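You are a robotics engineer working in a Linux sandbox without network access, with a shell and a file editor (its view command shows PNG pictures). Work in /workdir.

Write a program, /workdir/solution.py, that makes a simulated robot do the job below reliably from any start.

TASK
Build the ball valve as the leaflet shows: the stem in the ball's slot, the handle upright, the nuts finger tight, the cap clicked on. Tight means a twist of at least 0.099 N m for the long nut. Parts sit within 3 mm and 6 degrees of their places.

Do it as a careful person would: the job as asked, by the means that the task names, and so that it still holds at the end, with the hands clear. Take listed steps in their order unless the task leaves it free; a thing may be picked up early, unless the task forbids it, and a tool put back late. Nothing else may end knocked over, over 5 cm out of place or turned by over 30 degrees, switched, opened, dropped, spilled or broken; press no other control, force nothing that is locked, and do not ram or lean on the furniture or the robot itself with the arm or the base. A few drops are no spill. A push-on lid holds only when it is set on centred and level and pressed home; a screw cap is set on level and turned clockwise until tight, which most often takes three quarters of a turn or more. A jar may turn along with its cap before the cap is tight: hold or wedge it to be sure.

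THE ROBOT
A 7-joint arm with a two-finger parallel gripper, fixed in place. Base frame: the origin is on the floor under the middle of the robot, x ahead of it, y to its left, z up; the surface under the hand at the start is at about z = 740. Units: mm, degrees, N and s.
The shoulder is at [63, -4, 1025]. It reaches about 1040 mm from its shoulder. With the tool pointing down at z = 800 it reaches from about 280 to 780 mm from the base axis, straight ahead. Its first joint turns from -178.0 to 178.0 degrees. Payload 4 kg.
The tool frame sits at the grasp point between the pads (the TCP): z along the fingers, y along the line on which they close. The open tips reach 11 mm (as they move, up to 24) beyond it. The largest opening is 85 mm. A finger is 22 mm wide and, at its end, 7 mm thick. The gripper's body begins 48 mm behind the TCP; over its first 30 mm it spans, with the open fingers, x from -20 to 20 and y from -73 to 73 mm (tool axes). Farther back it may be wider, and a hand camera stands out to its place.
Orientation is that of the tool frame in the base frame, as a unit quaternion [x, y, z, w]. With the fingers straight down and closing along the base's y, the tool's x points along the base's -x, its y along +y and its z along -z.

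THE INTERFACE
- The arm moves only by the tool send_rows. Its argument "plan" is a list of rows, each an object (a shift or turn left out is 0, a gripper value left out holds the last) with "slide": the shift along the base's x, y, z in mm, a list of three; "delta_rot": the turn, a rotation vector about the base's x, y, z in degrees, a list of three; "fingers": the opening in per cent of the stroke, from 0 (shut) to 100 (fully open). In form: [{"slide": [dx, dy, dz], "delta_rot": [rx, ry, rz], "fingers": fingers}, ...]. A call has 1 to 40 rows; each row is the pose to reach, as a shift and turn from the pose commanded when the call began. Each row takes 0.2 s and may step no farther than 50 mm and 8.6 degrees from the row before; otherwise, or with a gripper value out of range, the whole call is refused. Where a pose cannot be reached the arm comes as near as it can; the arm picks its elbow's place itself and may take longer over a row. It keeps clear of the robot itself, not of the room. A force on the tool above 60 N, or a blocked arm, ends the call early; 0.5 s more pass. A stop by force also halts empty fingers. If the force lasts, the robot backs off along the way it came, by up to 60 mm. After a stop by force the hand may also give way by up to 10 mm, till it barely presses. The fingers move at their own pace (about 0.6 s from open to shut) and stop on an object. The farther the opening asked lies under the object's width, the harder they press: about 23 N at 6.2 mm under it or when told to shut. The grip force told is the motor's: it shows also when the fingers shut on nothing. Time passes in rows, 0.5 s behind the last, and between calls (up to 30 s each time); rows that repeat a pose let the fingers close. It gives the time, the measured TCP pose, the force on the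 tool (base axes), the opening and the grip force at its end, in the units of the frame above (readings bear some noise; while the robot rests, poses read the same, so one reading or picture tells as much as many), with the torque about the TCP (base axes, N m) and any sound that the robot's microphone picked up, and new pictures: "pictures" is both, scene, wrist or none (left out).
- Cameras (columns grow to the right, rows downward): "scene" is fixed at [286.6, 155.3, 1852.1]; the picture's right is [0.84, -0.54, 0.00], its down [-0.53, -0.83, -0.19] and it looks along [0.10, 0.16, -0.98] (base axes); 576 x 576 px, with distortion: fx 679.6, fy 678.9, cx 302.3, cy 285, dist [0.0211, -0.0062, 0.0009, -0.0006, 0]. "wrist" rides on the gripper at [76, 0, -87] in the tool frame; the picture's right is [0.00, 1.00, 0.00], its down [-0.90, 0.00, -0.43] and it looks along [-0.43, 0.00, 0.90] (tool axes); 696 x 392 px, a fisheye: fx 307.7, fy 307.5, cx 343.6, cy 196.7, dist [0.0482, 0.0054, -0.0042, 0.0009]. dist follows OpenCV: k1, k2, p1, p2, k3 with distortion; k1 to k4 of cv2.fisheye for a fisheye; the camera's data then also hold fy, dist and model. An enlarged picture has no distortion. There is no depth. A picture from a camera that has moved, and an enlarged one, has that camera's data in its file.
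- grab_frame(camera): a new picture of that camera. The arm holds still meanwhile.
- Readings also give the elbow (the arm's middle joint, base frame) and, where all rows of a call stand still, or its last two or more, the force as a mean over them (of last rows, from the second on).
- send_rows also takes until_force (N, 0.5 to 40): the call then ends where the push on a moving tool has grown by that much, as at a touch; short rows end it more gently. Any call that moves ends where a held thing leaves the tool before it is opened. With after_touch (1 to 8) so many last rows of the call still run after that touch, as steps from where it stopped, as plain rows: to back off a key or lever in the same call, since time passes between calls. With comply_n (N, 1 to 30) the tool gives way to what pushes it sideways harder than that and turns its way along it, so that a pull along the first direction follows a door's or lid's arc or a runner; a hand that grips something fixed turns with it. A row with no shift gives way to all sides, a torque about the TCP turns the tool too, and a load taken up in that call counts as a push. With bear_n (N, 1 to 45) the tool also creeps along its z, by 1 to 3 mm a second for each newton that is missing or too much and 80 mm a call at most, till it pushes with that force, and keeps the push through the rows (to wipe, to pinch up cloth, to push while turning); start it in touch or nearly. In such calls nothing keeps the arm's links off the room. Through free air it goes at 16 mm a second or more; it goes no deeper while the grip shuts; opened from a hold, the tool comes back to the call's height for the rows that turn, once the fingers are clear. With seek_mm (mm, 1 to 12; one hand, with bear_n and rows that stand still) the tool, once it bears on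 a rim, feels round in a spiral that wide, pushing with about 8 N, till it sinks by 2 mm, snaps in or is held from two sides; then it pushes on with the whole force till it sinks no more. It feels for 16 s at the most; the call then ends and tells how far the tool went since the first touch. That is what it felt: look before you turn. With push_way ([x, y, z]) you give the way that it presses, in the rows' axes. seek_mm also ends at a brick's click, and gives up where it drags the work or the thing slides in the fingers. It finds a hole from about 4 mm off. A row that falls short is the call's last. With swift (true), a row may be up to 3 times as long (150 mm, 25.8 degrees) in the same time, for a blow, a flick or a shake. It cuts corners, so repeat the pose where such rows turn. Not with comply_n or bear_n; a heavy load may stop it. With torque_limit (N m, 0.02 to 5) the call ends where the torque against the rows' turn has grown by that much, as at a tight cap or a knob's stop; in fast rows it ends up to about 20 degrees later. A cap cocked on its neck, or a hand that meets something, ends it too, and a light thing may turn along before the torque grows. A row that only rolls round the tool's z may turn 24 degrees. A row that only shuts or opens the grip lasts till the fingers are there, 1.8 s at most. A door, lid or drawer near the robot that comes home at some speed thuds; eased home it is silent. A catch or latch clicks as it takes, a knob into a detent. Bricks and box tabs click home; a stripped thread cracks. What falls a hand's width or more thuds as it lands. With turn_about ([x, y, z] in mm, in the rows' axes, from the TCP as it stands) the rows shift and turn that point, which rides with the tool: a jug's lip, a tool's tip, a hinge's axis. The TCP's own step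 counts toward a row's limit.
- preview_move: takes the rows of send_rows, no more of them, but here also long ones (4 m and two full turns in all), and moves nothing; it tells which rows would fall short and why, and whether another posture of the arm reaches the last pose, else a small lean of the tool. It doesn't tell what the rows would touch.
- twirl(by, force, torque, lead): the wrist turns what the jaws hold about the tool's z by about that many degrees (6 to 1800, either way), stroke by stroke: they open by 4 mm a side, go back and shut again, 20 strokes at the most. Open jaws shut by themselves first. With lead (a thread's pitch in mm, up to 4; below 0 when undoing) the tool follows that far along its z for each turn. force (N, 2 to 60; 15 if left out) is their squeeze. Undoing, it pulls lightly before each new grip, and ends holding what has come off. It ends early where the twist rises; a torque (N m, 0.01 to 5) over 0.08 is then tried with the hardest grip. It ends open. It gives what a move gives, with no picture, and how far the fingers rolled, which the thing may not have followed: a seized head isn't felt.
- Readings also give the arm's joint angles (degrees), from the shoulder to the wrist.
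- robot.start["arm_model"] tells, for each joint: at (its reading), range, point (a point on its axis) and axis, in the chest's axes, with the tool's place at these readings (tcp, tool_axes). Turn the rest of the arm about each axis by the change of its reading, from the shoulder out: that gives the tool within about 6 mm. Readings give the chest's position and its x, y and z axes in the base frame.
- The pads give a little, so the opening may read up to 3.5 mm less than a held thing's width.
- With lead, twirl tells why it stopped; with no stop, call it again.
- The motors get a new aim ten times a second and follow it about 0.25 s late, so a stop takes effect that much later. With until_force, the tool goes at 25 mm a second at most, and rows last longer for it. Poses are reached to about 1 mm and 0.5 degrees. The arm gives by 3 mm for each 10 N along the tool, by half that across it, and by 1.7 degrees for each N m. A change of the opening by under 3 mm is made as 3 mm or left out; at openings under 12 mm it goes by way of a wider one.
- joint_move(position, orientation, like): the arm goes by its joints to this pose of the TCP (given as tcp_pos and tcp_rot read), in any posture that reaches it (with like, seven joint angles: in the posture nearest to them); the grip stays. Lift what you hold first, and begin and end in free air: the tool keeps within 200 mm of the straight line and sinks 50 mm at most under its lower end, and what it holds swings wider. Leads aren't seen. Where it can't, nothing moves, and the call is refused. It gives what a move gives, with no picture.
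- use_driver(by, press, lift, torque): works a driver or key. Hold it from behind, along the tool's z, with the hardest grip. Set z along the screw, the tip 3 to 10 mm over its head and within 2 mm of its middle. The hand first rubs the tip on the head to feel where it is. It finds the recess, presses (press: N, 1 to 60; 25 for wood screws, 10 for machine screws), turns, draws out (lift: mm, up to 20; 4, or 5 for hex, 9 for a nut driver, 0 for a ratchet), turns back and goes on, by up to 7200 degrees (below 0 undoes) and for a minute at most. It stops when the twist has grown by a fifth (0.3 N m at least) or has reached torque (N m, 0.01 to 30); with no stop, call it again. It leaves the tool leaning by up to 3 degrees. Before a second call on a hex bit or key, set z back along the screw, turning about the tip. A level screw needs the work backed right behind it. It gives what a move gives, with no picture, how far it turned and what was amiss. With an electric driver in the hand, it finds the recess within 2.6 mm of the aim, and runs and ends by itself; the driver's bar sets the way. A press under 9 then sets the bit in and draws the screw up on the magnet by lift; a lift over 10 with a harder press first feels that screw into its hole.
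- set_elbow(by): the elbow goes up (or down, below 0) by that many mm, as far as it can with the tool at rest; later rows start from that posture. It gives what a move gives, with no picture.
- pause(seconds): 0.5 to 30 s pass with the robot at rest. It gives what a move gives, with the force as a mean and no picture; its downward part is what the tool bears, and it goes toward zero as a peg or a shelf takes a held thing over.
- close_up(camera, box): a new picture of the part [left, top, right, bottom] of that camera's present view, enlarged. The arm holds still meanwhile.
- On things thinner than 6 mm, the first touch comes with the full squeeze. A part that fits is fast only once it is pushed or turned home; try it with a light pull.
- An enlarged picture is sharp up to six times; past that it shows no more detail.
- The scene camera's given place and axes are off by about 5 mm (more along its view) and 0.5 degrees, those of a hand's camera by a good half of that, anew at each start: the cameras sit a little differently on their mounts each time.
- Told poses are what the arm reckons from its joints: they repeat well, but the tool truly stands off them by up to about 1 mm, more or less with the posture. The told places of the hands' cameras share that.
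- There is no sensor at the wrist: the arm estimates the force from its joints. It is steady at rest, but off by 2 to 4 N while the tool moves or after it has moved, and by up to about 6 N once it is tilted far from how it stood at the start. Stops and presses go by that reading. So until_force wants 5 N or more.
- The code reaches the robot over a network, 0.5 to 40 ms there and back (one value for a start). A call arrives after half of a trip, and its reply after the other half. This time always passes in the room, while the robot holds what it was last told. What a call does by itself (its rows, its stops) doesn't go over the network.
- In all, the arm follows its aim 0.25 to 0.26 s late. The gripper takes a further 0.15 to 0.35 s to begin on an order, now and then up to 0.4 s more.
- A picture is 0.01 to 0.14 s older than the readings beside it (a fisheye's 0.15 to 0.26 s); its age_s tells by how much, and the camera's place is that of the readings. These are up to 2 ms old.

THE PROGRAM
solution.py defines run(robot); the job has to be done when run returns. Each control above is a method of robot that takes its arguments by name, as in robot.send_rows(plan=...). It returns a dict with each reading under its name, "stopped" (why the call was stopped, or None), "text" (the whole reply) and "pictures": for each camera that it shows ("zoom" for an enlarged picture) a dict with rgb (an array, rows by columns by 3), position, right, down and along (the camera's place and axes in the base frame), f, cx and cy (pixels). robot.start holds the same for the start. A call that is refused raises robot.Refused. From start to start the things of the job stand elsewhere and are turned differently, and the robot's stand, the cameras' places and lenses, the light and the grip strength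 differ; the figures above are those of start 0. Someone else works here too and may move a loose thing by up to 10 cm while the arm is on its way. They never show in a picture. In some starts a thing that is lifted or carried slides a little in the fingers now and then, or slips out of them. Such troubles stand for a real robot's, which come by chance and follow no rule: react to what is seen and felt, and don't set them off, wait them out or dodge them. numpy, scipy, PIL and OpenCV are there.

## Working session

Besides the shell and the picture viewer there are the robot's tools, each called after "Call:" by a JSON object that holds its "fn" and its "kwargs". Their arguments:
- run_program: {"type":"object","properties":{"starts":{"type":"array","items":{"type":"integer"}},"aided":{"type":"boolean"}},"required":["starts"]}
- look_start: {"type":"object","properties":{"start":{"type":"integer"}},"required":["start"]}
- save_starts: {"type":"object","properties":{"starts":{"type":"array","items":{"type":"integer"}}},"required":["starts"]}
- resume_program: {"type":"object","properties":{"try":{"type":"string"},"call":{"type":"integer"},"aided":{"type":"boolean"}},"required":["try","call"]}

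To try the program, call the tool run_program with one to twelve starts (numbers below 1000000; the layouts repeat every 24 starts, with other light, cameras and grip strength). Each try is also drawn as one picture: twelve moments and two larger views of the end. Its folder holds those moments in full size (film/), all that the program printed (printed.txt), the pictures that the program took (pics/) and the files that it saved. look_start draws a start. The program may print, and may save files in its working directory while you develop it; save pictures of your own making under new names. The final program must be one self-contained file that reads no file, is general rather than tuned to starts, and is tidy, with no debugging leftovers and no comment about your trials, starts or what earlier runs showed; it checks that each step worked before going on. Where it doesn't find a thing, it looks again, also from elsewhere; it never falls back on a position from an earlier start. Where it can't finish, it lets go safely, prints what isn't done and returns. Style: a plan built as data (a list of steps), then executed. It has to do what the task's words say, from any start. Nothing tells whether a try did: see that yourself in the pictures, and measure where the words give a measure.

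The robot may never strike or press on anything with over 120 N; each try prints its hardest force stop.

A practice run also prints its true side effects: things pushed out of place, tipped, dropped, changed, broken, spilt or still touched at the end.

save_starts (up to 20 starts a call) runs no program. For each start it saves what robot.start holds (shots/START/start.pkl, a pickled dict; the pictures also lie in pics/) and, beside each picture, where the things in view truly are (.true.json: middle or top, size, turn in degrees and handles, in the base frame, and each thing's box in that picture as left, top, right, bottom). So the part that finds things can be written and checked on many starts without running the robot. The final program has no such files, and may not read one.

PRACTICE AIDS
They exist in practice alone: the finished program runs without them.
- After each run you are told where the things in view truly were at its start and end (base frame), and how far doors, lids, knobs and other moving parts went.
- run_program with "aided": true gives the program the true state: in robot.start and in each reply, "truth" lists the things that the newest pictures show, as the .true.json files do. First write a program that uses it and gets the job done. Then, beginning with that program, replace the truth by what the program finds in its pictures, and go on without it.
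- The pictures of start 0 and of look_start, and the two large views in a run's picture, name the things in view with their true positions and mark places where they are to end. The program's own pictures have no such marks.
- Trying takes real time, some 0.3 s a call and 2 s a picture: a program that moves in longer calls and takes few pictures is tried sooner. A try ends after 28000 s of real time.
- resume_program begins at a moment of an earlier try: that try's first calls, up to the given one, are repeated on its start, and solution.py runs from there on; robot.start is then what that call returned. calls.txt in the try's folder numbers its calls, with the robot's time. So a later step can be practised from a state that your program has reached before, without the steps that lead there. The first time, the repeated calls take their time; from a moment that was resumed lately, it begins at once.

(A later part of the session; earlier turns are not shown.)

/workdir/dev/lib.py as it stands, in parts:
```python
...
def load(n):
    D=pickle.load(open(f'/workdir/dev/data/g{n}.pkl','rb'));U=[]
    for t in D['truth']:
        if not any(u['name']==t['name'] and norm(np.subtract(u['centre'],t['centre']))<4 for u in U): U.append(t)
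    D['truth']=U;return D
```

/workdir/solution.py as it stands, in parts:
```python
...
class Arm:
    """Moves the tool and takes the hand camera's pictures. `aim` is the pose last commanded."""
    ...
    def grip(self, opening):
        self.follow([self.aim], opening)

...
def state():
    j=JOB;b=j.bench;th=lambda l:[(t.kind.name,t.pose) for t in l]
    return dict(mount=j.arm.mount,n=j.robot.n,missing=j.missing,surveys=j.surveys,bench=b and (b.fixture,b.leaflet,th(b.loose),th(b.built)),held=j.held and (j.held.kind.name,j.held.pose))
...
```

Call:
{"fn": "run_program", "kwargs": {"starts": [13,4,1,15], "aided": true}}

```text
start 13: the program ran to its end; ended at 511 s after 328 calls; force stops 0; side effects: none; picture: runs/022_start13/film.png
truly, at the start (base frame, mm): body seal middle [580.0, 222.0, 755.0], turned -94.0 degrees; body seal middle [575.0, 304.0, 755.0], turned -90.0 degrees; ball seat middle [349.0, -65.0, 746.0], turned -109.0 degrees; ball seat middle [443.0, 277.0, 745.0], turned -85.0 degrees; slotted ball middle [390.0, 83.0, 756.0], turned 170.0 degrees; centre body middle [351.0, 209.0, 763.0], turned 152.0 degrees; upper valve end middle [490.0, 373.0, 755.0], turned -1.0 degrees; stud washer middle [560.0, -125.0, 747.0], turned -96.0 degrees; stud washer middle [580.0, -160.0, 755.0], turned -90.0 degrees; stud washer middle [540.0, -179.0, 747.0], turned -81.0 degrees; stud washer middle [553.0, -243.0, 747.0], turned -107.0 degrees; valve stem middle [400.0, -123.0, 752.0], turned -93.0 degrees; gland ring middle [415.0, -159.0, 757.0], turned -90.0 degrees; wing handle middle [415.0, -211.0, 781.0], turned -90.0 degrees; long nut middle [484.0, 207.0, 746.0], turned -58.0 degrees; long nut middle [419.0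, -394.0, 746.0], turned -30.0 degrees
truly, at the end (base frame, mm): body seal middle [516.0, 50.0, 779.0], turned -130.0 degrees; body seal middle [516.0, 50.0, 826.0], turned -110.0 degrees; ball seat middle [516.0, 50.0, 820.0], turned -88.0 degrees; slotted ball middle [516.0, 50.0, 803.0], turned -89.0 degrees; centre body middle [511.0, 50.0, 804.0], turned -89.0 degrees; upper valve end middle [490.0, 373.0, 755.0], turned -1.0 degrees; stud washer middle [560.0, -125.0, 747.0], turned -96.0 degrees; stud washer middle [580.0, -160.0, 755.0], turned -90.0 degrees; stud washer middle [540.0, -179.0, 747.0], turned -81.0 degrees; stud washer middle [553.0, -243.0, 747.0], turned -107.0 degrees; valve stem middle [470.0, 49.0, 802.0], turned -89.0 degrees; gland ring middle [415.0, -159.0, 757.0], turned -90.0 degrees; wing handle middle [415.0, -211.0, 781.0], turned -90.0 degrees; long nut middle [484.0, 207.0, 746.0], turned -58.0 degrees; long nut middle [419.0, -394.0, 746.0], turned -30.0 degrees; long nut middle [580.0, -372.0, 746.0], turned 99.0 degrees
upper seat, cup down: the fingers did not close on the seat
upper seal: the seal slipped out of the fingers
upper seal: no seal was found
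upper seal: the arm did not get there
upper seal: the arm did not get there
upper seal: the arm did not get there
upper seal: the arm did not get there
Not done: upper seal; upper end; washer 1; washer 2; washer 3; washer 4

start 4: the program ran to its end; ended at 575 s after 385 calls; force stops 0; side effects: none; picture: runs/022_start4/film.png
truly, at the start (base frame, mm): body seal middle [248.0, 639.0, 755.0], turned -49.0 degrees; body seal middle [191.0, 692.0, 755.0], turned -45.0 degrees; ball seat middle [221.0, 300.0, 746.0], turned -59.0 degrees; ball seat middle [193.0, 568.0, 745.0], turned -73.0 degrees; slotted ball middle [251.0, 409.0, 756.0], turned 147.0 degrees; centre body middle [348.0, 588.0, 763.0], turned 28.0 degrees; upper valve end middle [132.0, 464.0, 755.0], turned -89.0 degrees; stud washer middle [466.0, 368.0, 747.0], turned -26.0 degrees; stud washer middle [502.0, 332.0, 747.0], turned -53.0 degrees; stud washer middle [559.0, 332.0, 755.0], turned -45.0 degrees; stud washer middle [595.0, 296.0, 755.0], turned -48.0 degrees; valve stem middle [366.0, 285.0, 752.0], turned -45.0 degrees; gland ring middle [406.0, 252.0, 757.0], turned -45.0 degrees; wing handle middle [443.0, 215.0, 781.0], turned -45.0 degrees; long nut middle [668.0, 256.0, 746.0], turned 31.0 degrees; long nut middle [542.0, 289.0, 752.0], turned 160.0 degrees
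truly, at the end (base frame, mm): body seal middle [329.0, 471.0, 779.0], turned -16.0 degrees; ball seat middle [329.0, 471.0, 820.0], turned -90.0 degrees; slotted ball middle [329.0, 471.0, 803.0], turned -44.0 degrees; centre body middle [325.0, 467.0, 804.0], turned -45.0 degrees; upper valve end middle [329.0, 471.0, 836.0], turned -135.0 degrees; stud washer middle [487.0, 336.0, 747.0], turned -37.0 degrees; stud washer middle [503.0, 331.0, 747.0], turned -52.0 degrees; stud washer middle [559.0, 332.0, 755.0], turned -45.0 degrees; stud washer middle [595.0, 296.0, 755.0], turned -48.0 degrees; valve stem middle [296.0, 438.0, 802.0], turned -45.0 degrees; gland ring middle [406.0, 252.0, 757.0], turned -45.0 degrees; wing handle middle [443.0, 215.0, 781.0], turned -45.0 degrees; long nut middle [668.0, 256.0, 746.0], turned 31.0 degrees; long nut middle [542.0, 289.0, 752.0], turned 160.0 degrees; long nut middle [493.0, 492.0, 746.0], turned -153.0 degrees; long nut middle [460.0, 99.0, 746.0], turned 135.0 degrees
washer 1: the fingers did not close on the washer
washer 1: the fingers did not close on the washer
washer 1: the fingers did not close on the washer
washer 1: the fingers did not close on the washer
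washer 1: the fingers did not close on the washer
washer 1: the fingers did not close on the washer
Not done: washer 1; washer 2; washer 3; washer 4

start 1: the program ran to its end; ended at 661 s after 479 calls; force stops 0; side effects: none; picture: runs/022_start1/film.png
truly, at the start (base frame, mm): body seal middle [353.0, 531.0, 755.0], turned -45.0 degrees; body seal middle [298.0, 586.0, 755.0], turned -45.0 degrees; ball seat middle [473.0, 496.0, 746.0], turned -6.0 degrees; ball seat middle [290.0, 462.0, 745.0], turned -38.0 degrees; slotted ball middle [167.0, 597.0, 756.0], turned 83.0 degrees; centre body middle [366.0, 239.0, 763.0], turned 57.0 degrees; upper valve end middle [161.0, 399.0, 755.0], turned 5.0 degrees; stud washer middle [558.0, 262.0, 747.0], turned -47.0 degrees; stud washer middle [623.0, 233.0, 747.0], turned -49.0 degrees; stud washer middle [665.0, 226.0, 755.0], turned -45.0 degrees; stud washer middle [700.0, 191.0, 755.0], turned -45.0 degrees; valve stem middle [482.0, 166.0, 752.0], turned -41.0 degrees; gland ring middle [512.0, 146.0, 757.0], turned -45.0 degrees; wing handle middle [549.0, 109.0, 781.0], turned -45.0 degrees; long nut middle [360.0, 452.0, 746.0], turned -101.0 degrees; long nut middle [558.0, -5.0, 746.0], turned 154.0 degrees
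truly, at the end (base frame, mm): body seal middle [435.0, 365.0, 779.0], turned -47.0 degrees; ball seat middle [435.0, 365.0, 820.0], turned -44.0 degrees; slotted ball middle [435.0, 366.0, 803.0], turned -44.0 degrees; centre body middle [432.0, 362.0, 804.0], turned -45.0 degrees; upper valve end middle [435.0, 364.0, 836.0], turned -45.0 degrees; stud washer middle [435.0, 405.0, 838.0], turned 8.0 degrees; stud washer middle [612.0, 214.0, 747.0], turned -80.0 degrees; stud washer middle [665.0, 226.0, 755.0], turned -45.0 degrees; stud washer middle [700.0, 191.0, 755.0], turned -45.0 degrees; valve stem middle [403.0, 332.0, 802.0], turned -45.0 degrees; gland ring middle [512.0, 146.0, 757.0], turned -45.0 degrees; wing handle middle [549.0, 109.0, 781.0], turned -45.0 degrees; long nut middle [360.0, 452.0, 746.0], turned -101.0 degrees; long nut middle [558.0, -5.0, 746.0], turned 154.0 degrees; long nut middle [399.0, 93.0, 746.0], turned 68.0 degrees; long nut middle [770.0, 233.0, 746.0], turned -39.0 degrees
upper end: the end slipped out of the fingers
washer 1: the fingers did not close on the washer
washer 1: the fingers did not close on the washer
washer 1: the fingers did not close on the washer
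washer 1: the fingers did not close on the washer
washer 1: the fingers did not close on the washer
washer 2: the fingers did not close on the washer
washer 2: the fingers did not close on the washer
washer 2: the fingers did not close on the washer
washer 2: the fingers did not close on the washer
washer 2: the fingers did not close on the washer
washer 2: the fingers did not close on the washer
Not done: washer 2; washer 3; washer 4

start 15: the program ran to its end; ended at 196 s after 120 calls; force stops 0; side effects: none; picture: runs/022_start15/film.png
truly, at the start (base frame, mm): body seal middle [353.0, 602.0, 755.0], turned -45.0 degrees; body seal middle [292.0, 655.0, 755.0], turned -44.0 degrees; ball seat middle [316.0, 307.0, 746.0], turned -119.0 degrees; ball seat middle [210.0, 561.0, 745.0], turned -70.0 degrees; slotted ball middle [364.0, 795.0, 756.0], turned -170.0 degrees; centre body middle [305.0, 450.0, 763.0], turned 169.0 degrees; upper valve end middle [124.0, 505.0, 755.0], turned -130.0 degrees; stud washer middle [591.0, 366.0, 755.0], turned -41.0 degrees; stud washer middle [633.0, 258.0, 747.0], turned -41.0 degrees; stud washer middle [608.0, 310.0, 747.0], turned -47.0 degrees; stud washer middle [665.0, 274.0, 747.0], turned -50.0 degrees; valve stem middle [472.0, 250.0, 752.0], turned -45.0 degrees; gland ring middle [512.0, 216.0, 757.0], turned -45.0 degrees; wing handle middle [549.0, 180.0, 781.0], turned -45.0 degrees; long nut middle [488.0, 533.0, 746.0], turned -54.0 degrees; long nut middle [642.0, 146.0, 746.0], turned -56.0 degrees
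truly, at the end (base frame, mm): body seal middle [346.0, 605.0, 755.0], turned -49.0 degrees; body seal middle [292.0, 655.0, 755.0], turned -44.0 degrees; ball seat middle [316.0, 307.0, 746.0], turned -119.0 degrees; ball seat middle [210.0, 561.0, 745.0], turned -70.0 degrees; slotted ball middle [364.0, 795.0, 756.0], turned -170.0 degrees; centre body middle [305.0, 450.0, 763.0], turned 169.0 degrees; upper valve end middle [124.0, 505.0, 755.0], turned -130.0 degrees; stud washer middle [591.0, 366.0, 755.0], turned -41.0 degrees; stud washer middle [633.0, 258.0, 747.0], turned -41.0 degrees; stud washer middle [608.0, 310.0, 747.0], turned -47.0 degrees; stud washer middle [665.0, 274.0, 747.0], turned -50.0 degrees; valve stem middle [472.0, 250.0, 752.0], turned -45.0 degrees; gland ring middle [512.0, 216.0, 757.0], turned -45.0 degrees; wing handle middle [549.0, 180.0, 781.0], turned -45.0 degrees; long nut middle [488.0, 533.0, 746.0], turned -54.0 degrees; long nut middle [642.0, 146.0, 746.0], turned -56.0 degrees
lower seal: the fingers did not close on the seal
lower seal: the fingers did not close on the seal
lower seal: the fingers did not close on the seal
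lower seal: the fingers did not close on the seal
lower seal: the fingers did not close on the seal
lower seal: the fingers did not close on the seal
Not done: lower seal; lower seat, cup up; ball, slot to the front; centre body; stem; upper seat, cup down; upper seal; upper end; washer 1; washer 2; washer 3; washer 4
```

```bash
cd /workdir/runs; grep -v "^\[[0-9]* [0-9]*s\]  spot" 022_start13/log.txt | cut -c1-200 | head -100
```

```text
[0 0s] == 0 find the fixture and the parts
[18 33s] calibrate [-0.1   0.99  3.62] [0.07 0.18 0.19] [515.25  49.01 740.9 ] [ -0.09   0.04 -90.1 ] 0.7
[37 56s] survey 39cpu body[-155, -166] end[-324, -25] seat[114, -165] seat[-228, -72] seal[-254, 59] seal[-172, 64] ball[-34, -127] stem[172, -115] handle[261, -100] ring[209, -100] washer[293, 37] wa
[37 56s] == 1 lower seal
[43 94s]  measure seal 0.81 [-172.6   65.3   15.4    0.1   -0.    91.7] fits [0.82, 0.82, 0.82, 0.81] true-est [-0.51 -0.9  -1.07] tilt 0 yaw -4 0cpu s001
[43 94s]  plan_fit w7 o17 pick yaw -148 tilt 0 roll 11 -> [ 0.   0.  39.2] yaw -180 tilt 0 roll -3 0cpu
[48 102s]   guarded end off [-0.5 -0.2 -0.7] F [-0.1 -0.7 -0.4]
[50 104s]  pick 0.85 moved [ 0.  0.  0. -0. -0.  0.] op 6.5 carry [ 0.05  0.   -0.58] s002
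[53 108s]  line_up firm 0.8 [ 1.2 -0.9 -0.  -0.  -0.  -0. ] slid 0.84 [ 0.9 -1.2  0.6  0.  -0.7 -0. ] onto 0.67 [-0.2  0.2  0.  -0. ] op 6.5 s003
[55 112s]   guarded end off [-0.3 -0.3 -0.6] F [0.9 0.3 0.8] part [-0.5 -0.3 51.6]
[57 113s]  line_up firm 0.89 [ 0.  -0.3 -0.   0.  -0.  -0. ] slid 0.89 [-0.1 -0.3  0.1  0.1 -0.4 -0. ] onto 0.68 [-0.1  0.4  0.   0. ] op 6.5 s004
[59 116s]   guarded STOP off [-0.4 -0.4  4. ] F [ 1.7 -0.6  0.7] part [-0.6 -0.1 45.2]
[63 122s]   guarded STOP off [0.2 0.8 4.5] F [-1.5 -1.6 -0.1]
[68 128s]   push from [ 0.2  0.8 62.8] [(0.4, 10), (2.4, 18), (2.9, 27), (3.1, 29), (2.0, 2)]
[69 129s]    ! send_rows stopped in row 2: the held thing left the tool; the commanded pose is now the measured one J 
[71 135s]   guarded STOP off [-0.1 -0.   2.2] F [ 0.5 -0.7  1.1]
[75 140s]   push from [-0.1 -0.  60.5] [(0.4, 13), (0.4, 22), (0.7, 28), (-0.3, 3)]
[76 141s]    ! send_rows stopped in row 2: the held thing left the tool; the commanded pose is now the measured one J 
[79 146s]  inspect True [0.78, 0.62, 0.33] coat [0.56 0.96] [-0.   0.  -1.1 -1.1  0.3  0. ] true-est [-0.97  0.7  -1.1 ] tilt 0 yaw -40 s005
[79 146s] == 2 lower seat, cup up
[86 155s]  measure seat 0.68 [ 114.4 -165.1    5.4    0.1   -0.    88.4] fits [0.79, 0.78, 0.35, 0.69, 0.69] true-est [-0.07 -0.96 -0.64] tilt 0 yaw -19 0cpu s007
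[86 155s]  plan_fit w41.8 o51.8 pick yaw -92 tilt 0 roll 101 -> [-0.   0.  45.3] yaw -90 tilt 0 roll 84 0cpu
[91 161s]   guarded end off [ 0.1 -0.2 -0.8] F [ 0.4 -0.5 -1.5]
[93 164s]  pick 0.88 moved [ 0.2 -0.  -0.  -0.  -0.  -0. ] op 41.6 carry [ 0.17  0.   -0.47] s008
[96 168s]  line_up firm 0.73 [0.1 0.3 0.  0.  0.  0. ] slid 0.55 [  1.2   0.4   1.2   0.  -13.9  -0. ] onto 0.68 [-0.3  0.   0.  -0. ] op 41.6 s009
[98 172s]   guarded end off [-0.2 -0.3 -0.4] F [ 0.5 -1.5  0.2] part [-0.5 -0.1 54.9]
[100 173s]  line_up firm 0.84 [-0.7  0.4 -0.   0.  -0.  -0. ] slid 0.53 [ -0.5   0.4  -0.1  -0.1 -28.3  -0. ] onto 0.61 [-0.   0.5  0.   0. ] op 41.6 s010
[102 176s]   guarded end off [ 0.4 -0.1  2.7] F [ 0.81 -1.01  6.  ] part [ 0.3  0.6 45.5]
[107 184s]  inspect True [0.78, 0.78, 0.21] coat [0.99 0.69] [ 0.   0.   0.  -0.3  0.2  0. ] true-est [-0.97 -0.31 -0.2 ] tilt 0 yaw -18 s011
[107 184s] == 3 ball, slot to the front
[114 195s]  measure ball 0.32 [ -32.9 -124.4   15.8    0.1   -0.    89.5] fits [0.54, 0.53, 0.53, 0.49] true-est [-0.86 -0.92 -0.85] tilt 0 yaw -100 0cpu s013
[117 201s]  slot 0.02 [ -32.9 -124.7   15.8    0.1   -0.    61.8] seen from -31 true-est [-0.86 -0.67 -0.85] tilt 0 yaw -100 s014
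[120 205s]  slot 0.03 [ -32.5 -124.5   15.8    0.1   -0.    64.6] seen from 26 true-est [-1.26 -0.8  -0.85] tilt 0 yaw -100 s015
[125 214s]  slot 0.93 [ -33.1 -124.1   15.8    0.     0.1  -98.8] seen from 9 true-est [-0.65 -1.19 -0.85] tilt 0 yaw -100 s016
[125 214s]  plan_fit w41.4 o51.4 pick yaw -99 tilt 0 roll 67 -> [-0.   0.  62.8] yaw 0 tilt -0 roll 174 0cpu
[130 220s]   guarded end off [-0.1 -0.2 -0.1] F [ 0.4  0.9 -1.8]
[132 222s]  pick 0.59 moved [ 0.3 -0.2 -0.  -0.  -0.  -0. ] op 41.1 carry [-0.07  0.   -0.14] s017
[135 227s]  line_up firm 0.71 [-0.1  0.1 -0.   0.   0.   0. ] slid 0.74 [ 0.3  0.1 -0.8  0.1 -0.1  0.3] onto 0.62 [-0.1 -0.1 -0.  -0. ] op 41.1 s018
[137 231s]   guarded end off [-0.3 -0.1 -0. ] F [ 1.4  -0.59 -2.2 ] part [-0.5 -0.3 76.8]
[139 232s]  line_up firm 0.7 [ 0.   0.1 -0.   0.  -0.   0. ] slid 0.73 [ 0.3  0.1 -0.6 -0.1 -0.4  0.4] onto 0.58 [ 0.1  0.3 -0.   0. ] op 41.1 s019
[141 236s]   guarded STOP off [-0.3  0.1  2.8] F [ 1.7  0.3 -0.2] part [-0.3  0.3 63.1]
[146 241s]  slot 0.71 [ 0.  -0.  63.2  0.6 -0.1 -2. ] seen from 2 true-est [-1.    0.7  -1.12] tilt 0 yaw -1 s020
[146 241s]  inspect True [0.68, 0.67, 0.67, 0.7] coat [1.   0.68] [ 0.  -0.   0.4  0.6 -0.1 -2. ] true-est [-0.96  0.66 -0.7 ] tilt 0 yaw -1 s021
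[146 241s] == 4 centre body
[153 250s]  measure body 0.52 [-155.8 -165.9   21.8    0.     0.1 -117.8] fits [0.62, 0.62, 0.62, 0.54] true-est [-3.9   1.3   0.16] tilt 0 yaw -118 1cpu s023
[153 250s]  plan_fit w59.6 o69.6 pick yaw -118 tilt 0 roll 27 -> [-0.   0.  62.8] yaw 0 tilt -0 roll 174 0cpu
[158 258s]   guarded end off [ 0.5 -0.6 -0.4] F [ 1.1 -1.1 -0.9]
[160 261s]  pick 0.67 moved [-0.2  0.1  0.   0.   0.   0. ] op 58.8 carry [ 0.65  0.   -0.1 ] s024
[163 266s]  line_up firm 0.61 [-0.9  0.2  0.   0.   0.  -0. ] slid 0.67 [-0.9  0.3  0.1  0.2  0.  -0.3] onto 0.57 [-0.1 -0.1  0.  -0. ] op 58.8 s025
[165 269s]   guarded end off [-0.  -0.7  0.1] F [ 1.7   0.11 -5.  ] part [ -0.1  -0.7 102.9]
[167 271s]  line_up firm 0.6 [-0.6 -0.1  0.   0.   0.  -0. ] slid 0.65 [-0.6  0.   0.   0.2  0.  -0.3] onto 0.53 [-0.   0.1 -0.  -0. ] op 58.8 s026
[169 277s]   guarded end off [0.3 0.3 2.2] F [ 0.1 -0.5 -0.5] part [ 0.3  0.4 62.5]
[175 287s]  inspect True [0.61, 0.61, 0.18] coat [0.88 0.97] [-0.   0.  -0.2 -0.2 -0.5  0.3] true-est [-0.95 -4.34  0.29] tilt 0 yaw 0 s027
[175 287s] == 5 stem
[177 292s]    ! set_elbow out of reach, approached as far as the arm can: row 1 J [-74, 29, -51, 145, -53, -11, 86]
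[183 298s]  measure stem 0.65 [ 172.1 -114.6   12.    90.1   -2.2   -2.3] fits [0.7, 0.7, 0.65, 0.68, 0.49, 0.6, 0.51, 0.68, 0.68] true-est [ 0.11 -0.33 -1.18] tilt 90 yaw -3 1cpu s029
[183 298s]  plan_fit w12 o22 pick yaw -3 tilt 0 roll -162 -> [ -0.  -45.2  62.8] yaw 0 tilt -0 roll 173 0cpu
[189 309s]   guarded end off [ 0.2 -0.3 -0.1] F [ 0.5  1.2 -0.9]
[191 311s]  pick 0.72 moved [-0.2  0.3  0.  -0.   0.  -0. ] op 11.7 carry [-0.29  0.   -0.11] s030
[194 315s]  line_up firm 0.69 [-0.2  0.1 -0.  -0.   0.   0. ] slid 0.6 [ -2.8  -0.1  -4.3  -0.1 -25.    0.2] onto 0.0 [ 0.  0.  0. -0.] op 11.7 s031
[196 320s]   guarded end off [ 0.1 -0.1 -0.4] F [-0.9 -1.1 -1.3] part [  0.1 -45.2  62.4]
[202 329s]  inspect True [0.68, 0.68, 0.24] coat [0.43 0.99] [ 0.6 -0.1 -0.   0.   1.5  0.3] true-est [ 0.12 -0.13 -1.77] tilt 90 yaw 0 s032
[202 329s] == 6 upper seat, cup down
[208 336s]  measure seat 0.73 [-227.7  -71.7    5.4 -129.2 -125.2   -0. ] fits [0.82, 0.82, 0.38, 0.67, 0.73] true-est [-0.2  -0.91 -1.32] tilt 180 yaw 5 0cpu s034
[208 336s]  plan_fit w41.8 o51.8 pick yaw 88 tilt 0 roll -128 -> [-0.  0. 80.] yaw 90 tilt -0 roll -96 0cpu
[213 342s]   guarded end off [ 0.2  1.1 -1. ] F [ 1.   0.7 -1.2]
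[216 347s] pick SETBACK the fingers did not close on the seat [0.88] s035
[216 347s] SETBACK the fingers did not close on the seat
[216 347s] == retry 6 upper seat, cup down
[222 352s]  measure seat 0.76 [-228.5  -64.9    5.4 -127.9 -126.6   -0. ] fits [0.81, 0.81, 0.36, 0.67, 0.76] true-est [-0.4   2.23 -1.31] tilt 180 yaw 3 0cpu s037
[222 352s]  plan_fit w41.8 o51.8 pick yaw 89 tilt 0 roll -126 -> [-0.  0. 80.] yaw 90 tilt -0 roll -96 0cpu
[227 358s]   guarded end off [ 0.5  0.2 -0.5] F [ 1.3  0.6 -0.6]
[229 361s]  pick 0.88 moved [ 0.1 -0.1 -0.   0.   0.   0. ] op 41.6 carry [-0.42  0.   -0.44] s038
[232 364s]  line_up firm 0.68 [ 0.2 -0.6 -0.  -0.   0.   0. ] slid 0.4 [  0.9  -0.7   1.6  -0.  -16.2  -0. ] onto 0.68 [-0.1  0.2  0.   0. ] op 41.6 s039
[234 367s]   guarded end off [-0.   0.3 -0.7] F [ 0.5 -0.7 -0.1] part [-0.2  0.5 94.3]
[236 368s]  line_up firm 0.78 [-0.1 -0.2 -0.   0.   0.  -0. ] slid 0.43 [  1.2  -0.3   0.9  -0.1 -13.9  -0. ] onto 0.62 [-0.1  0.2  0.   0. ] op 41.6 s040
[238 371s]   guarded end off [0.  0.5 1.9] F [ 0.21 -2.6   2.6 ] part [-0.1  0.7 81.9]
[243 379s]  inspect True [0.82, 0.52, 0.46] coat [0.95 0.99] [-0.   0.  -0.8 -0.2 -0.   0. ] true-est [-0.95  0.64 -0.9 ] tilt 180 yaw 2 s041
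[243 379s] == 7 upper seal
[249 386s]  measure seal 0.85 [-253.9   60.3   15.4    0.1   -0.    90.5] fits [0.86, 0.86, 0.86, 0.85] true-est [-1.19 -0.97 -1.03] tilt 0 yaw 0 0cpu s043
[249 386s]  plan_fit w7 o17 pick yaw -150 tilt 0 roll 2 -> [-0. -0. 86.] yaw -170 tilt 0 roll 7 0cpu
[254 392s]   guarded end off [ 0.5  0.5 -0.5] F [ 0.6  0.3 -0.8]
[256 395s]  pick 0.85 moved [-0.2 -0.   0.  -0.   0.  -0. ] op 6.0 carry [-0.6   0.    0.32] s044
[259 398s]  line_up firm 0.8 [ 0.7 -0.2  0.  -0.  -0.   0. ] slid 0.82 [ 0.5 -0.3  0.3 -0.2 -0.2  0. ] onto 0.64 [-0.   0.1  0.  -0. ] op 6.0 s045
[261 401s]   guarded end off [ 0.4  0.6 -0.4] F [ 1.2 -0.4 -0.1] part [ 0.4  0.8 91.6]
[263 402s]  line_up firm 0.8 [ 0.1 -0.1  0.  -0.   0.  -0. ] slid 0.83 [-0.  -0.2  0.4 -0.2 -0.1 -0. ] onto 0.61 [-0.1  0.3 -0.  -0. ] op 6.0 s046
[265 405s]   guarded end off [0.2 1.4 1.9] F [ 0.7 -0.7  4. ] part [ 0.1  1.7 86.9]
[266 405s]    ! send_rows stopped in row 3: the held thing left the tool; the commanded pose is now the measured one J 
[266 405s] SETBACK the seal slipped out of the fingers
[266 405s] == retry 7 upper seal
[290 432s] survey 42cpu end[-324, -26] handle[259, -101] ring[208, -101] washer[293, 37] washer[174, 44] washer[229, 24] washer[213, 67] nut[82, -72] nut[-157, -32] nut[443, -96] nut[422, 64] cap[307,
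[290 432s] SETBACK no seal was found
[290 432s] == retry 7 upper seal
[299 479s]    ! send_rows out of reach, approached as far as the arm can: row 4 (row 4: joint 6 at its end (1 is at the shoulder); short by 29.0 mm and 0.0 degrees) J [26, 52, -21, 31, 0, 118, 137]
[300 479s]    ! send_rows out of reach, approached as far as the arm can: row 1 (row 1: joint 6 at its end (1 is at the shoulder); short by 24.0 mm and 0.0 degrees) J [26, 53, -21, 31, 0, 118, 138]
[301 480s]    ! send_rows out of reach, approached as far as the arm can: row 1 (row 1: joint 6 at its end (1 is at the shoulder); short by 20.0 mm and 0.0 degrees) J [26, 53, -21, 31, 0, 117, 138]
[301 480s] SETBACK the arm did not get there
[301 480s] == retry 7 upper seal
[308 489s]    ! send_rows out of reach, approached as far as the arm can: row 4 (row 4: joint 6 at its end (1 is at the shoulder); short by 30.0 mm and 0.0 degrees) J [26, 53, -24, 31, 2, 117, 136]
[309 490s]    ! send_rows out of reach, approached as far as the arm can: row 1 (row 1: joint 6 at its end (1 is at the shoulder); short by 24.0 mm and 1.0 degrees) J [26, 53, -24, 30, 2, 118, 137]
```

```bash
cd /workdir/runs; grep -h calibrate 022*/log.txt; grep -v "  spot" 022_start15/log.txt | cut -c1-200 | sed -n 4,22p;  grep -A22 "== 9 " 022_start4/log.txt | grep -v "  spot" | cut -c1-200
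```

```text
[17 27s] calibrate [-0.59  2.57  5.82] [-0.02  0.16 -0.09] [435.02 362.89 739.81] [ -0.03  -0.02 -45.12] 0.68
[18 33s] calibrate [-0.1   0.99  3.62] [0.07 0.18 0.19] [515.25  49.01 740.9 ] [ -0.09   0.04 -90.1 ] 0.7
[18 33s] calibrate [ 0.55 -1.06  1.4 ] [-0.11  0.06 -0.03] [434.71 435.13 740.57] [  0.07  -0.   -45.15] 0.69
[16 30s] calibrate [ 0.13 -0.52  2.47] [ 0.04 -0.13  0.  ] [329.45 469.74 740.45] [  0.02  -0.05 -44.91] 0.66
[36 54s] == 1 lower seal
[42 93s]  measure seal 0.75 [-176.1   59.5   15.3   -0.1    0.    45.3] fits [0.88, 0.88, 0.77, 0.75] true-est [ 0.19  0.26 -1.07] tilt 0 yaw 0 0cpu s001
[42 93s]  plan_fit w7 o17 pick yaw -95 tilt 0 roll 65 -> [ 0.   0.  39.2] yaw -90 tilt -0 roll 85 0cpu
[47 100s]   guarded end off [ 0.4 -0.1  0.3] F [-1.63  0.49  0.1 ]
[50 104s] pick SETBACK the fingers did not close on the seal [0.83] s002
[50 104s] SETBACK the fingers did not close on the seal
[50 104s] == retry 1 lower seal
[56 113s]  measure seal 0.82 [-177.1   55.4   15.3   -0.1    0.    44. ] fits [0.87, 0.87, 0.87, 0.82] true-est [ 0.49 -0.61 -1.06] tilt 0 yaw 1 0cpu s004
[56 113s]  plan_fit w7 o17 pick yaw -86 tilt 0 roll 75 -> [ 0.   0.  39.2] yaw -90 tilt -0 roll 86 0cpu
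[61 120s]   guarded end off [ 0.5 -0.2  0.3] F [-0.99 -0.29 -0.  ]
[64 124s] pick SETBACK the fingers did not close on the seal [0.83] s005
[64 124s] SETBACK the fingers did not close on the seal
[64 124s] == retry 1 lower seal
[70 132s]  measure seal 0.81 [-177.    55.3   15.3   -0.1    0.    45. ] fits [0.84, 0.84, 0.84, 0.81] true-est [ 0.37 -0.45 -1.06] tilt 0 yaw 1 0cpu s007
[70 132s]  plan_fit w7 o17 pick yaw -85 tilt 0 roll 76 -> [ 0.   0.  39.2] yaw -90 tilt -0 roll 86 0cpu
[75 139s]   guarded end off [ 0.1 -0.3 -0.5] F [-0.28 -0.   -0.2 ]
[78 142s] pick SETBACK the fingers did not close on the seal [0.83] s008
[78 142s] SETBACK the fingers did not close on the seal
[78 142s] == retry 1 lower seal
[301 470s] == 9 washer 1
[307 477s]  measure washer 0.66 [169.5  24.4   7.   -0.    0.   44.3] fits [0.75, 0.5, 0.5, 0.5, 0.49, 0.49, 0.5, 0.66] true-est [-1.01 -0.07 -0.58] tilt 0 yaw 19 0cpu s053
[307 477s]  plan_fit w17.4 o27.4 pick yaw -176 tilt 0 roll 7 -> [-29.   29.   97.7] yaw -170 tilt -0 roll -7 2cpu
[312 484s]   guarded end off [ 0.1 -0.4  0. ] F [ 0.07  1.2  -1.5 ]
[315 488s] pick SETBACK the fingers did not close on the washer [0.77] s054
[315 488s] SETBACK the fingers did not close on the washer
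[315 488s] == retry 9 washer 1
[321 493s]  measure washer 0.62 [170.8  24.7   7.   -0.    0.   46.3] fits [0.76, 0.5, 0.5, 0.5, 0.49, 0.49, 0.5, 0.63] true-est [-0.89 -0.32 -0.58] tilt 0 yaw 14 0cpu s056
[321 493s]  plan_fit w17.4 o27.4 pick yaw 176 tilt 0 roll -1 -> [-29.   29.   97.7] yaw -170 tilt -0 roll -7 1cpu
[326 501s]   guarded end off [-0.2 -0.5  0. ] F [-0.71  0.85 -0.1 ]
[329 504s] pick SETBACK the fingers did not close on the washer [0.78] s057
[329 504s] SETBACK the fingers did not close on the washer
[329 504s] == retry 9 washer 1
[335 510s]  measure washer 0.64 [186.5  24.5   7.   -0.    0.   44.3] fits [0.74, 0.51, 0.51, 0.5, 0.49, 0.49, 0.5, 0.64] true-est [-1.03 -0.22 -0.59] tilt 0 yaw 2 0cpu s059
[335 510s]  plan_fit w17.4 o27.4 pick yaw -176 tilt 0 roll 9 -> [-29.   29.   97.7] yaw -170 tilt -0 roll -7 1cpu
[340 517s]   guarded end off [-0.5 -0.6 -0.8] F [ 0.92  1.34 -0.  ]
[343 521s] pick SETBACK the fingers did not close on the washer [0.78] s060
[343 521s] SETBACK the fingers did not close on the washer
[343 521s] == retry 9 washer 1
```

```bash
cd /workdir/dev; cat > e15.py <<'E'
def run(robot):
    st=pickle.load(open('/workdir/shots/15/start.pkl','rb'));now=robot.start;print(now['text']);robot.start=st;a=Arm(robot);a.state=now;a.aim=a.pose
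    def pic(n):
        r=robot.close_up(camera='wrist',box=[250,180,440,370]);cv2.imwrite(n,r['pictures']['zoom']['rgb'][...,::-1]);print([t for t in r['truth'] if 'seal' in t['name']])
    pic('s00.png');a.grip(0);print(a.state['text']);pic('s01.png');print(robot.pause(seconds=1)['text']);pic('s02.png')
E
ls ../shots; cat src/*.py > ../solution.py; echo "import pickle" >> ../solution.py; cat e15.py >> ../solution.py; sed -i "s#/workdir/shots/15/start.pkl#/workdir/runs/022_start15/start.pkl#" ../solution.py
```

```text
0
1
10
11
12
13
14
15
16
17
18
19
2
20
21
22
23
3
4
5
6
7
8
9
```

Call:
{"fn": "resume_program", "kwargs": {"try": "022_start15", "call": 47, "aided": true}}

```text
start 15: the program ran to its end; ended at 103 s after 5 calls; force stops 0; side effects: bv seal is still touched; picture: runs/023_start15/film.png
truly, at the start (base frame, mm): body seal middle [353.0, 602.0, 755.0], turned -45.0 degrees; body seal middle [292.0, 655.0, 755.0], turned -44.0 degrees; ball seat middle [316.0, 307.0, 746.0], turned -119.0 degrees; ball seat middle [210.0, 561.0, 745.0], turned -70.0 degrees; slotted ball middle [364.0, 795.0, 756.0], turned -170.0 degrees; centre body middle [305.0, 450.0, 763.0], turned 169.0 degrees; upper valve end middle [124.0, 505.0, 755.0], turned -130.0 degrees; stud washer middle [591.0, 366.0, 755.0], turned -41.0 degrees; stud washer middle [633.0, 258.0, 747.0], turned -41.0 degrees; stud washer middle [608.0, 310.0, 747.0], turned -47.0 degrees; stud washer middle [665.0, 274.0, 747.0], turned -50.0 degrees; valve stem middle [472.0, 250.0, 752.0], turned -45.0 degrees; gland ring middle [512.0, 216.0, 757.0], turned -45.0 degrees; wing handle middle [549.0, 180.0, 781.0], turned -45.0 degrees; long nut middle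 [488.0, 533.0, 746.0], turned -54.0 degrees; long nut middle [642.0, 146.0, 746.0], turned -56.0 degrees
truly, at the end (base frame, mm): body seal middle [350.0, 602.0, 756.0], turned -41.0 degrees; body seal middle [292.0, 655.0, 755.0], turned -44.0 degrees; ball seat middle [316.0, 307.0, 746.0], turned -119.0 degrees; ball seat middle [210.0, 561.0, 745.0], turned -70.0 degrees; slotted ball middle [364.0, 795.0, 756.0], turned -170.0 degrees; centre body middle [305.0, 450.0, 763.0], turned 169.0 degrees; upper valve end middle [124.0, 505.0, 755.0], turned -130.0 degrees; stud washer middle [591.0, 366.0, 755.0], turned -41.0 degrees; stud washer middle [633.0, 258.0, 747.0], turned -41.0 degrees; stud washer middle [608.0, 310.0, 747.0], turned -47.0 degrees; stud washer middle [665.0, 274.0, 747.0], turned -50.0 degrees; valve stem middle [472.0, 250.0, 752.0], turned -45.0 degrees; gland ring middle [512.0, 216.0, 757.0], turned -45.0 degrees; wing handle middle [549.0, 180.0, 781.0], turned -45.0 degrees; long nut middle [488.0, 533.0, 746.0], turned -54.0 degrees; long nut middle [642.0, 146.0, 746.0], turned -56.0 degrees
t: 100.4
tcp_pos: [332.7, 584.9, 779.4]
tcp_rot: [0.423, 0.906, -0.002, 0.0]
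wrist_force: [-0.8, 1.5, 0.1]
torque: [-0.38, -0.06, 0.01]
opening: 17.1
grip_force: 0.1
joint angles: [55.3, 63.2, -24.7, 55.7, 24.2, 65.7, 52.3]
elbow: [277.9, 304.0, 1217.0]
joints allow a turn about the tool's z of: [260.0, -140.0]
chest position: [-0.0, -0.1, 1024.7]
chest axes: [[1.0, 0.0, 0.0], [0.0, 1.0, 0.0], [0.0, 0.0, 1.0]]
[{'name': 'body seal', 'centre': [353.0, 602.0, 755.0], 'size': [58.0, 58.0, 3.0], 'yaw': -45.0, 'tilt': 0, 'foot_top_z': [754.0, 757.0]}, {'name': 'body seal', 'centre': [292.0, 655.0, 755.0], 'size': [58.0, 58.0, 3.0], 'yaw': -44.0, 'tilt': 0, 'foot_top_z': [754.0, 757.0]}]
t: 101.6
tcp_pos: [333.0, 585.3, 781.2]
tcp_rot: [0.423, 0.906, -0.001, 0.0]
wrist_force: [-0.4, 0.1, 3.2]
mean force: [-0.57, 0.84, 1.71]
torque: [-0.16, 0.14, -0.19]
opening: 0.0
grip_force: 18.1
joint angles: [55.3, 63.0, -24.7, 55.6, 24.2, 65.8, 52.4]
elbow: [278.0, 304.0, 1218.0]
joints allow a turn about the tool's z of: [260.0, -140.0]
chest position: [-0.0, -0.2, 1024.7]
chest axes: [[1.0, 0.0, 0.0], [0.0, 1.0, 0.0001], [0.0, -0.0001, 1.0]]
[{'name': 'body seal', 'centre': [350.0, 602.0, 756.0], 'size': [58.0, 58.0, 3.0], 'yaw': -41.0, 'tilt': 0, 'foot_top_z': [754.0, 757.0]}, {'name': 'body seal', 'centre': [292.0, 655.0, 755.0], 'size': [58.0, 58.0, 3.0], 'yaw': -44.0, 'tilt': 0, 'foot_top_z': [754.0, 757.0]}]
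t: 103.1
tcp_pos: [333.0, 585.3, 781.2]
tcp_rot: [0.423, 0.906, -0.001, 0.0]
wrist_force: [-0.4, 0.0, 2.9]
mean force: [-0.39, 0.03, 3.0]
torque: [-0.16, 0.15, -0.18]
opening: 0.0
grip_force: 17.7
joint angles: [55.3, 63.0, -24.7, 55.7, 24.2, 65.8, 52.4]
elbow: [278.0, 304.0, 1218.0]
chest position: [-0.0, -0.1, 1024.7]
chest axes: [[1.0, 0.0, 0.0], [0.0, 1.0, 0.0001], [0.0, -0.0001, 1.0]]
[{'name': 'body seal', 'centre': [350.0, 602.0, 756.0], 'size': [58.0, 58.0, 3.0], 'yaw': -41.0, 'tilt': 0, 'foot_top_z': [754.0, 757.0]}, {'name': 'body seal', 'centre': [292.0, 655.0, 755.0], 'size': [58.0, 58.0, 3.0], 'yaw': -44.0, 'tilt': 0, 'foot_top_z': [754.0, 757.0]}]
```

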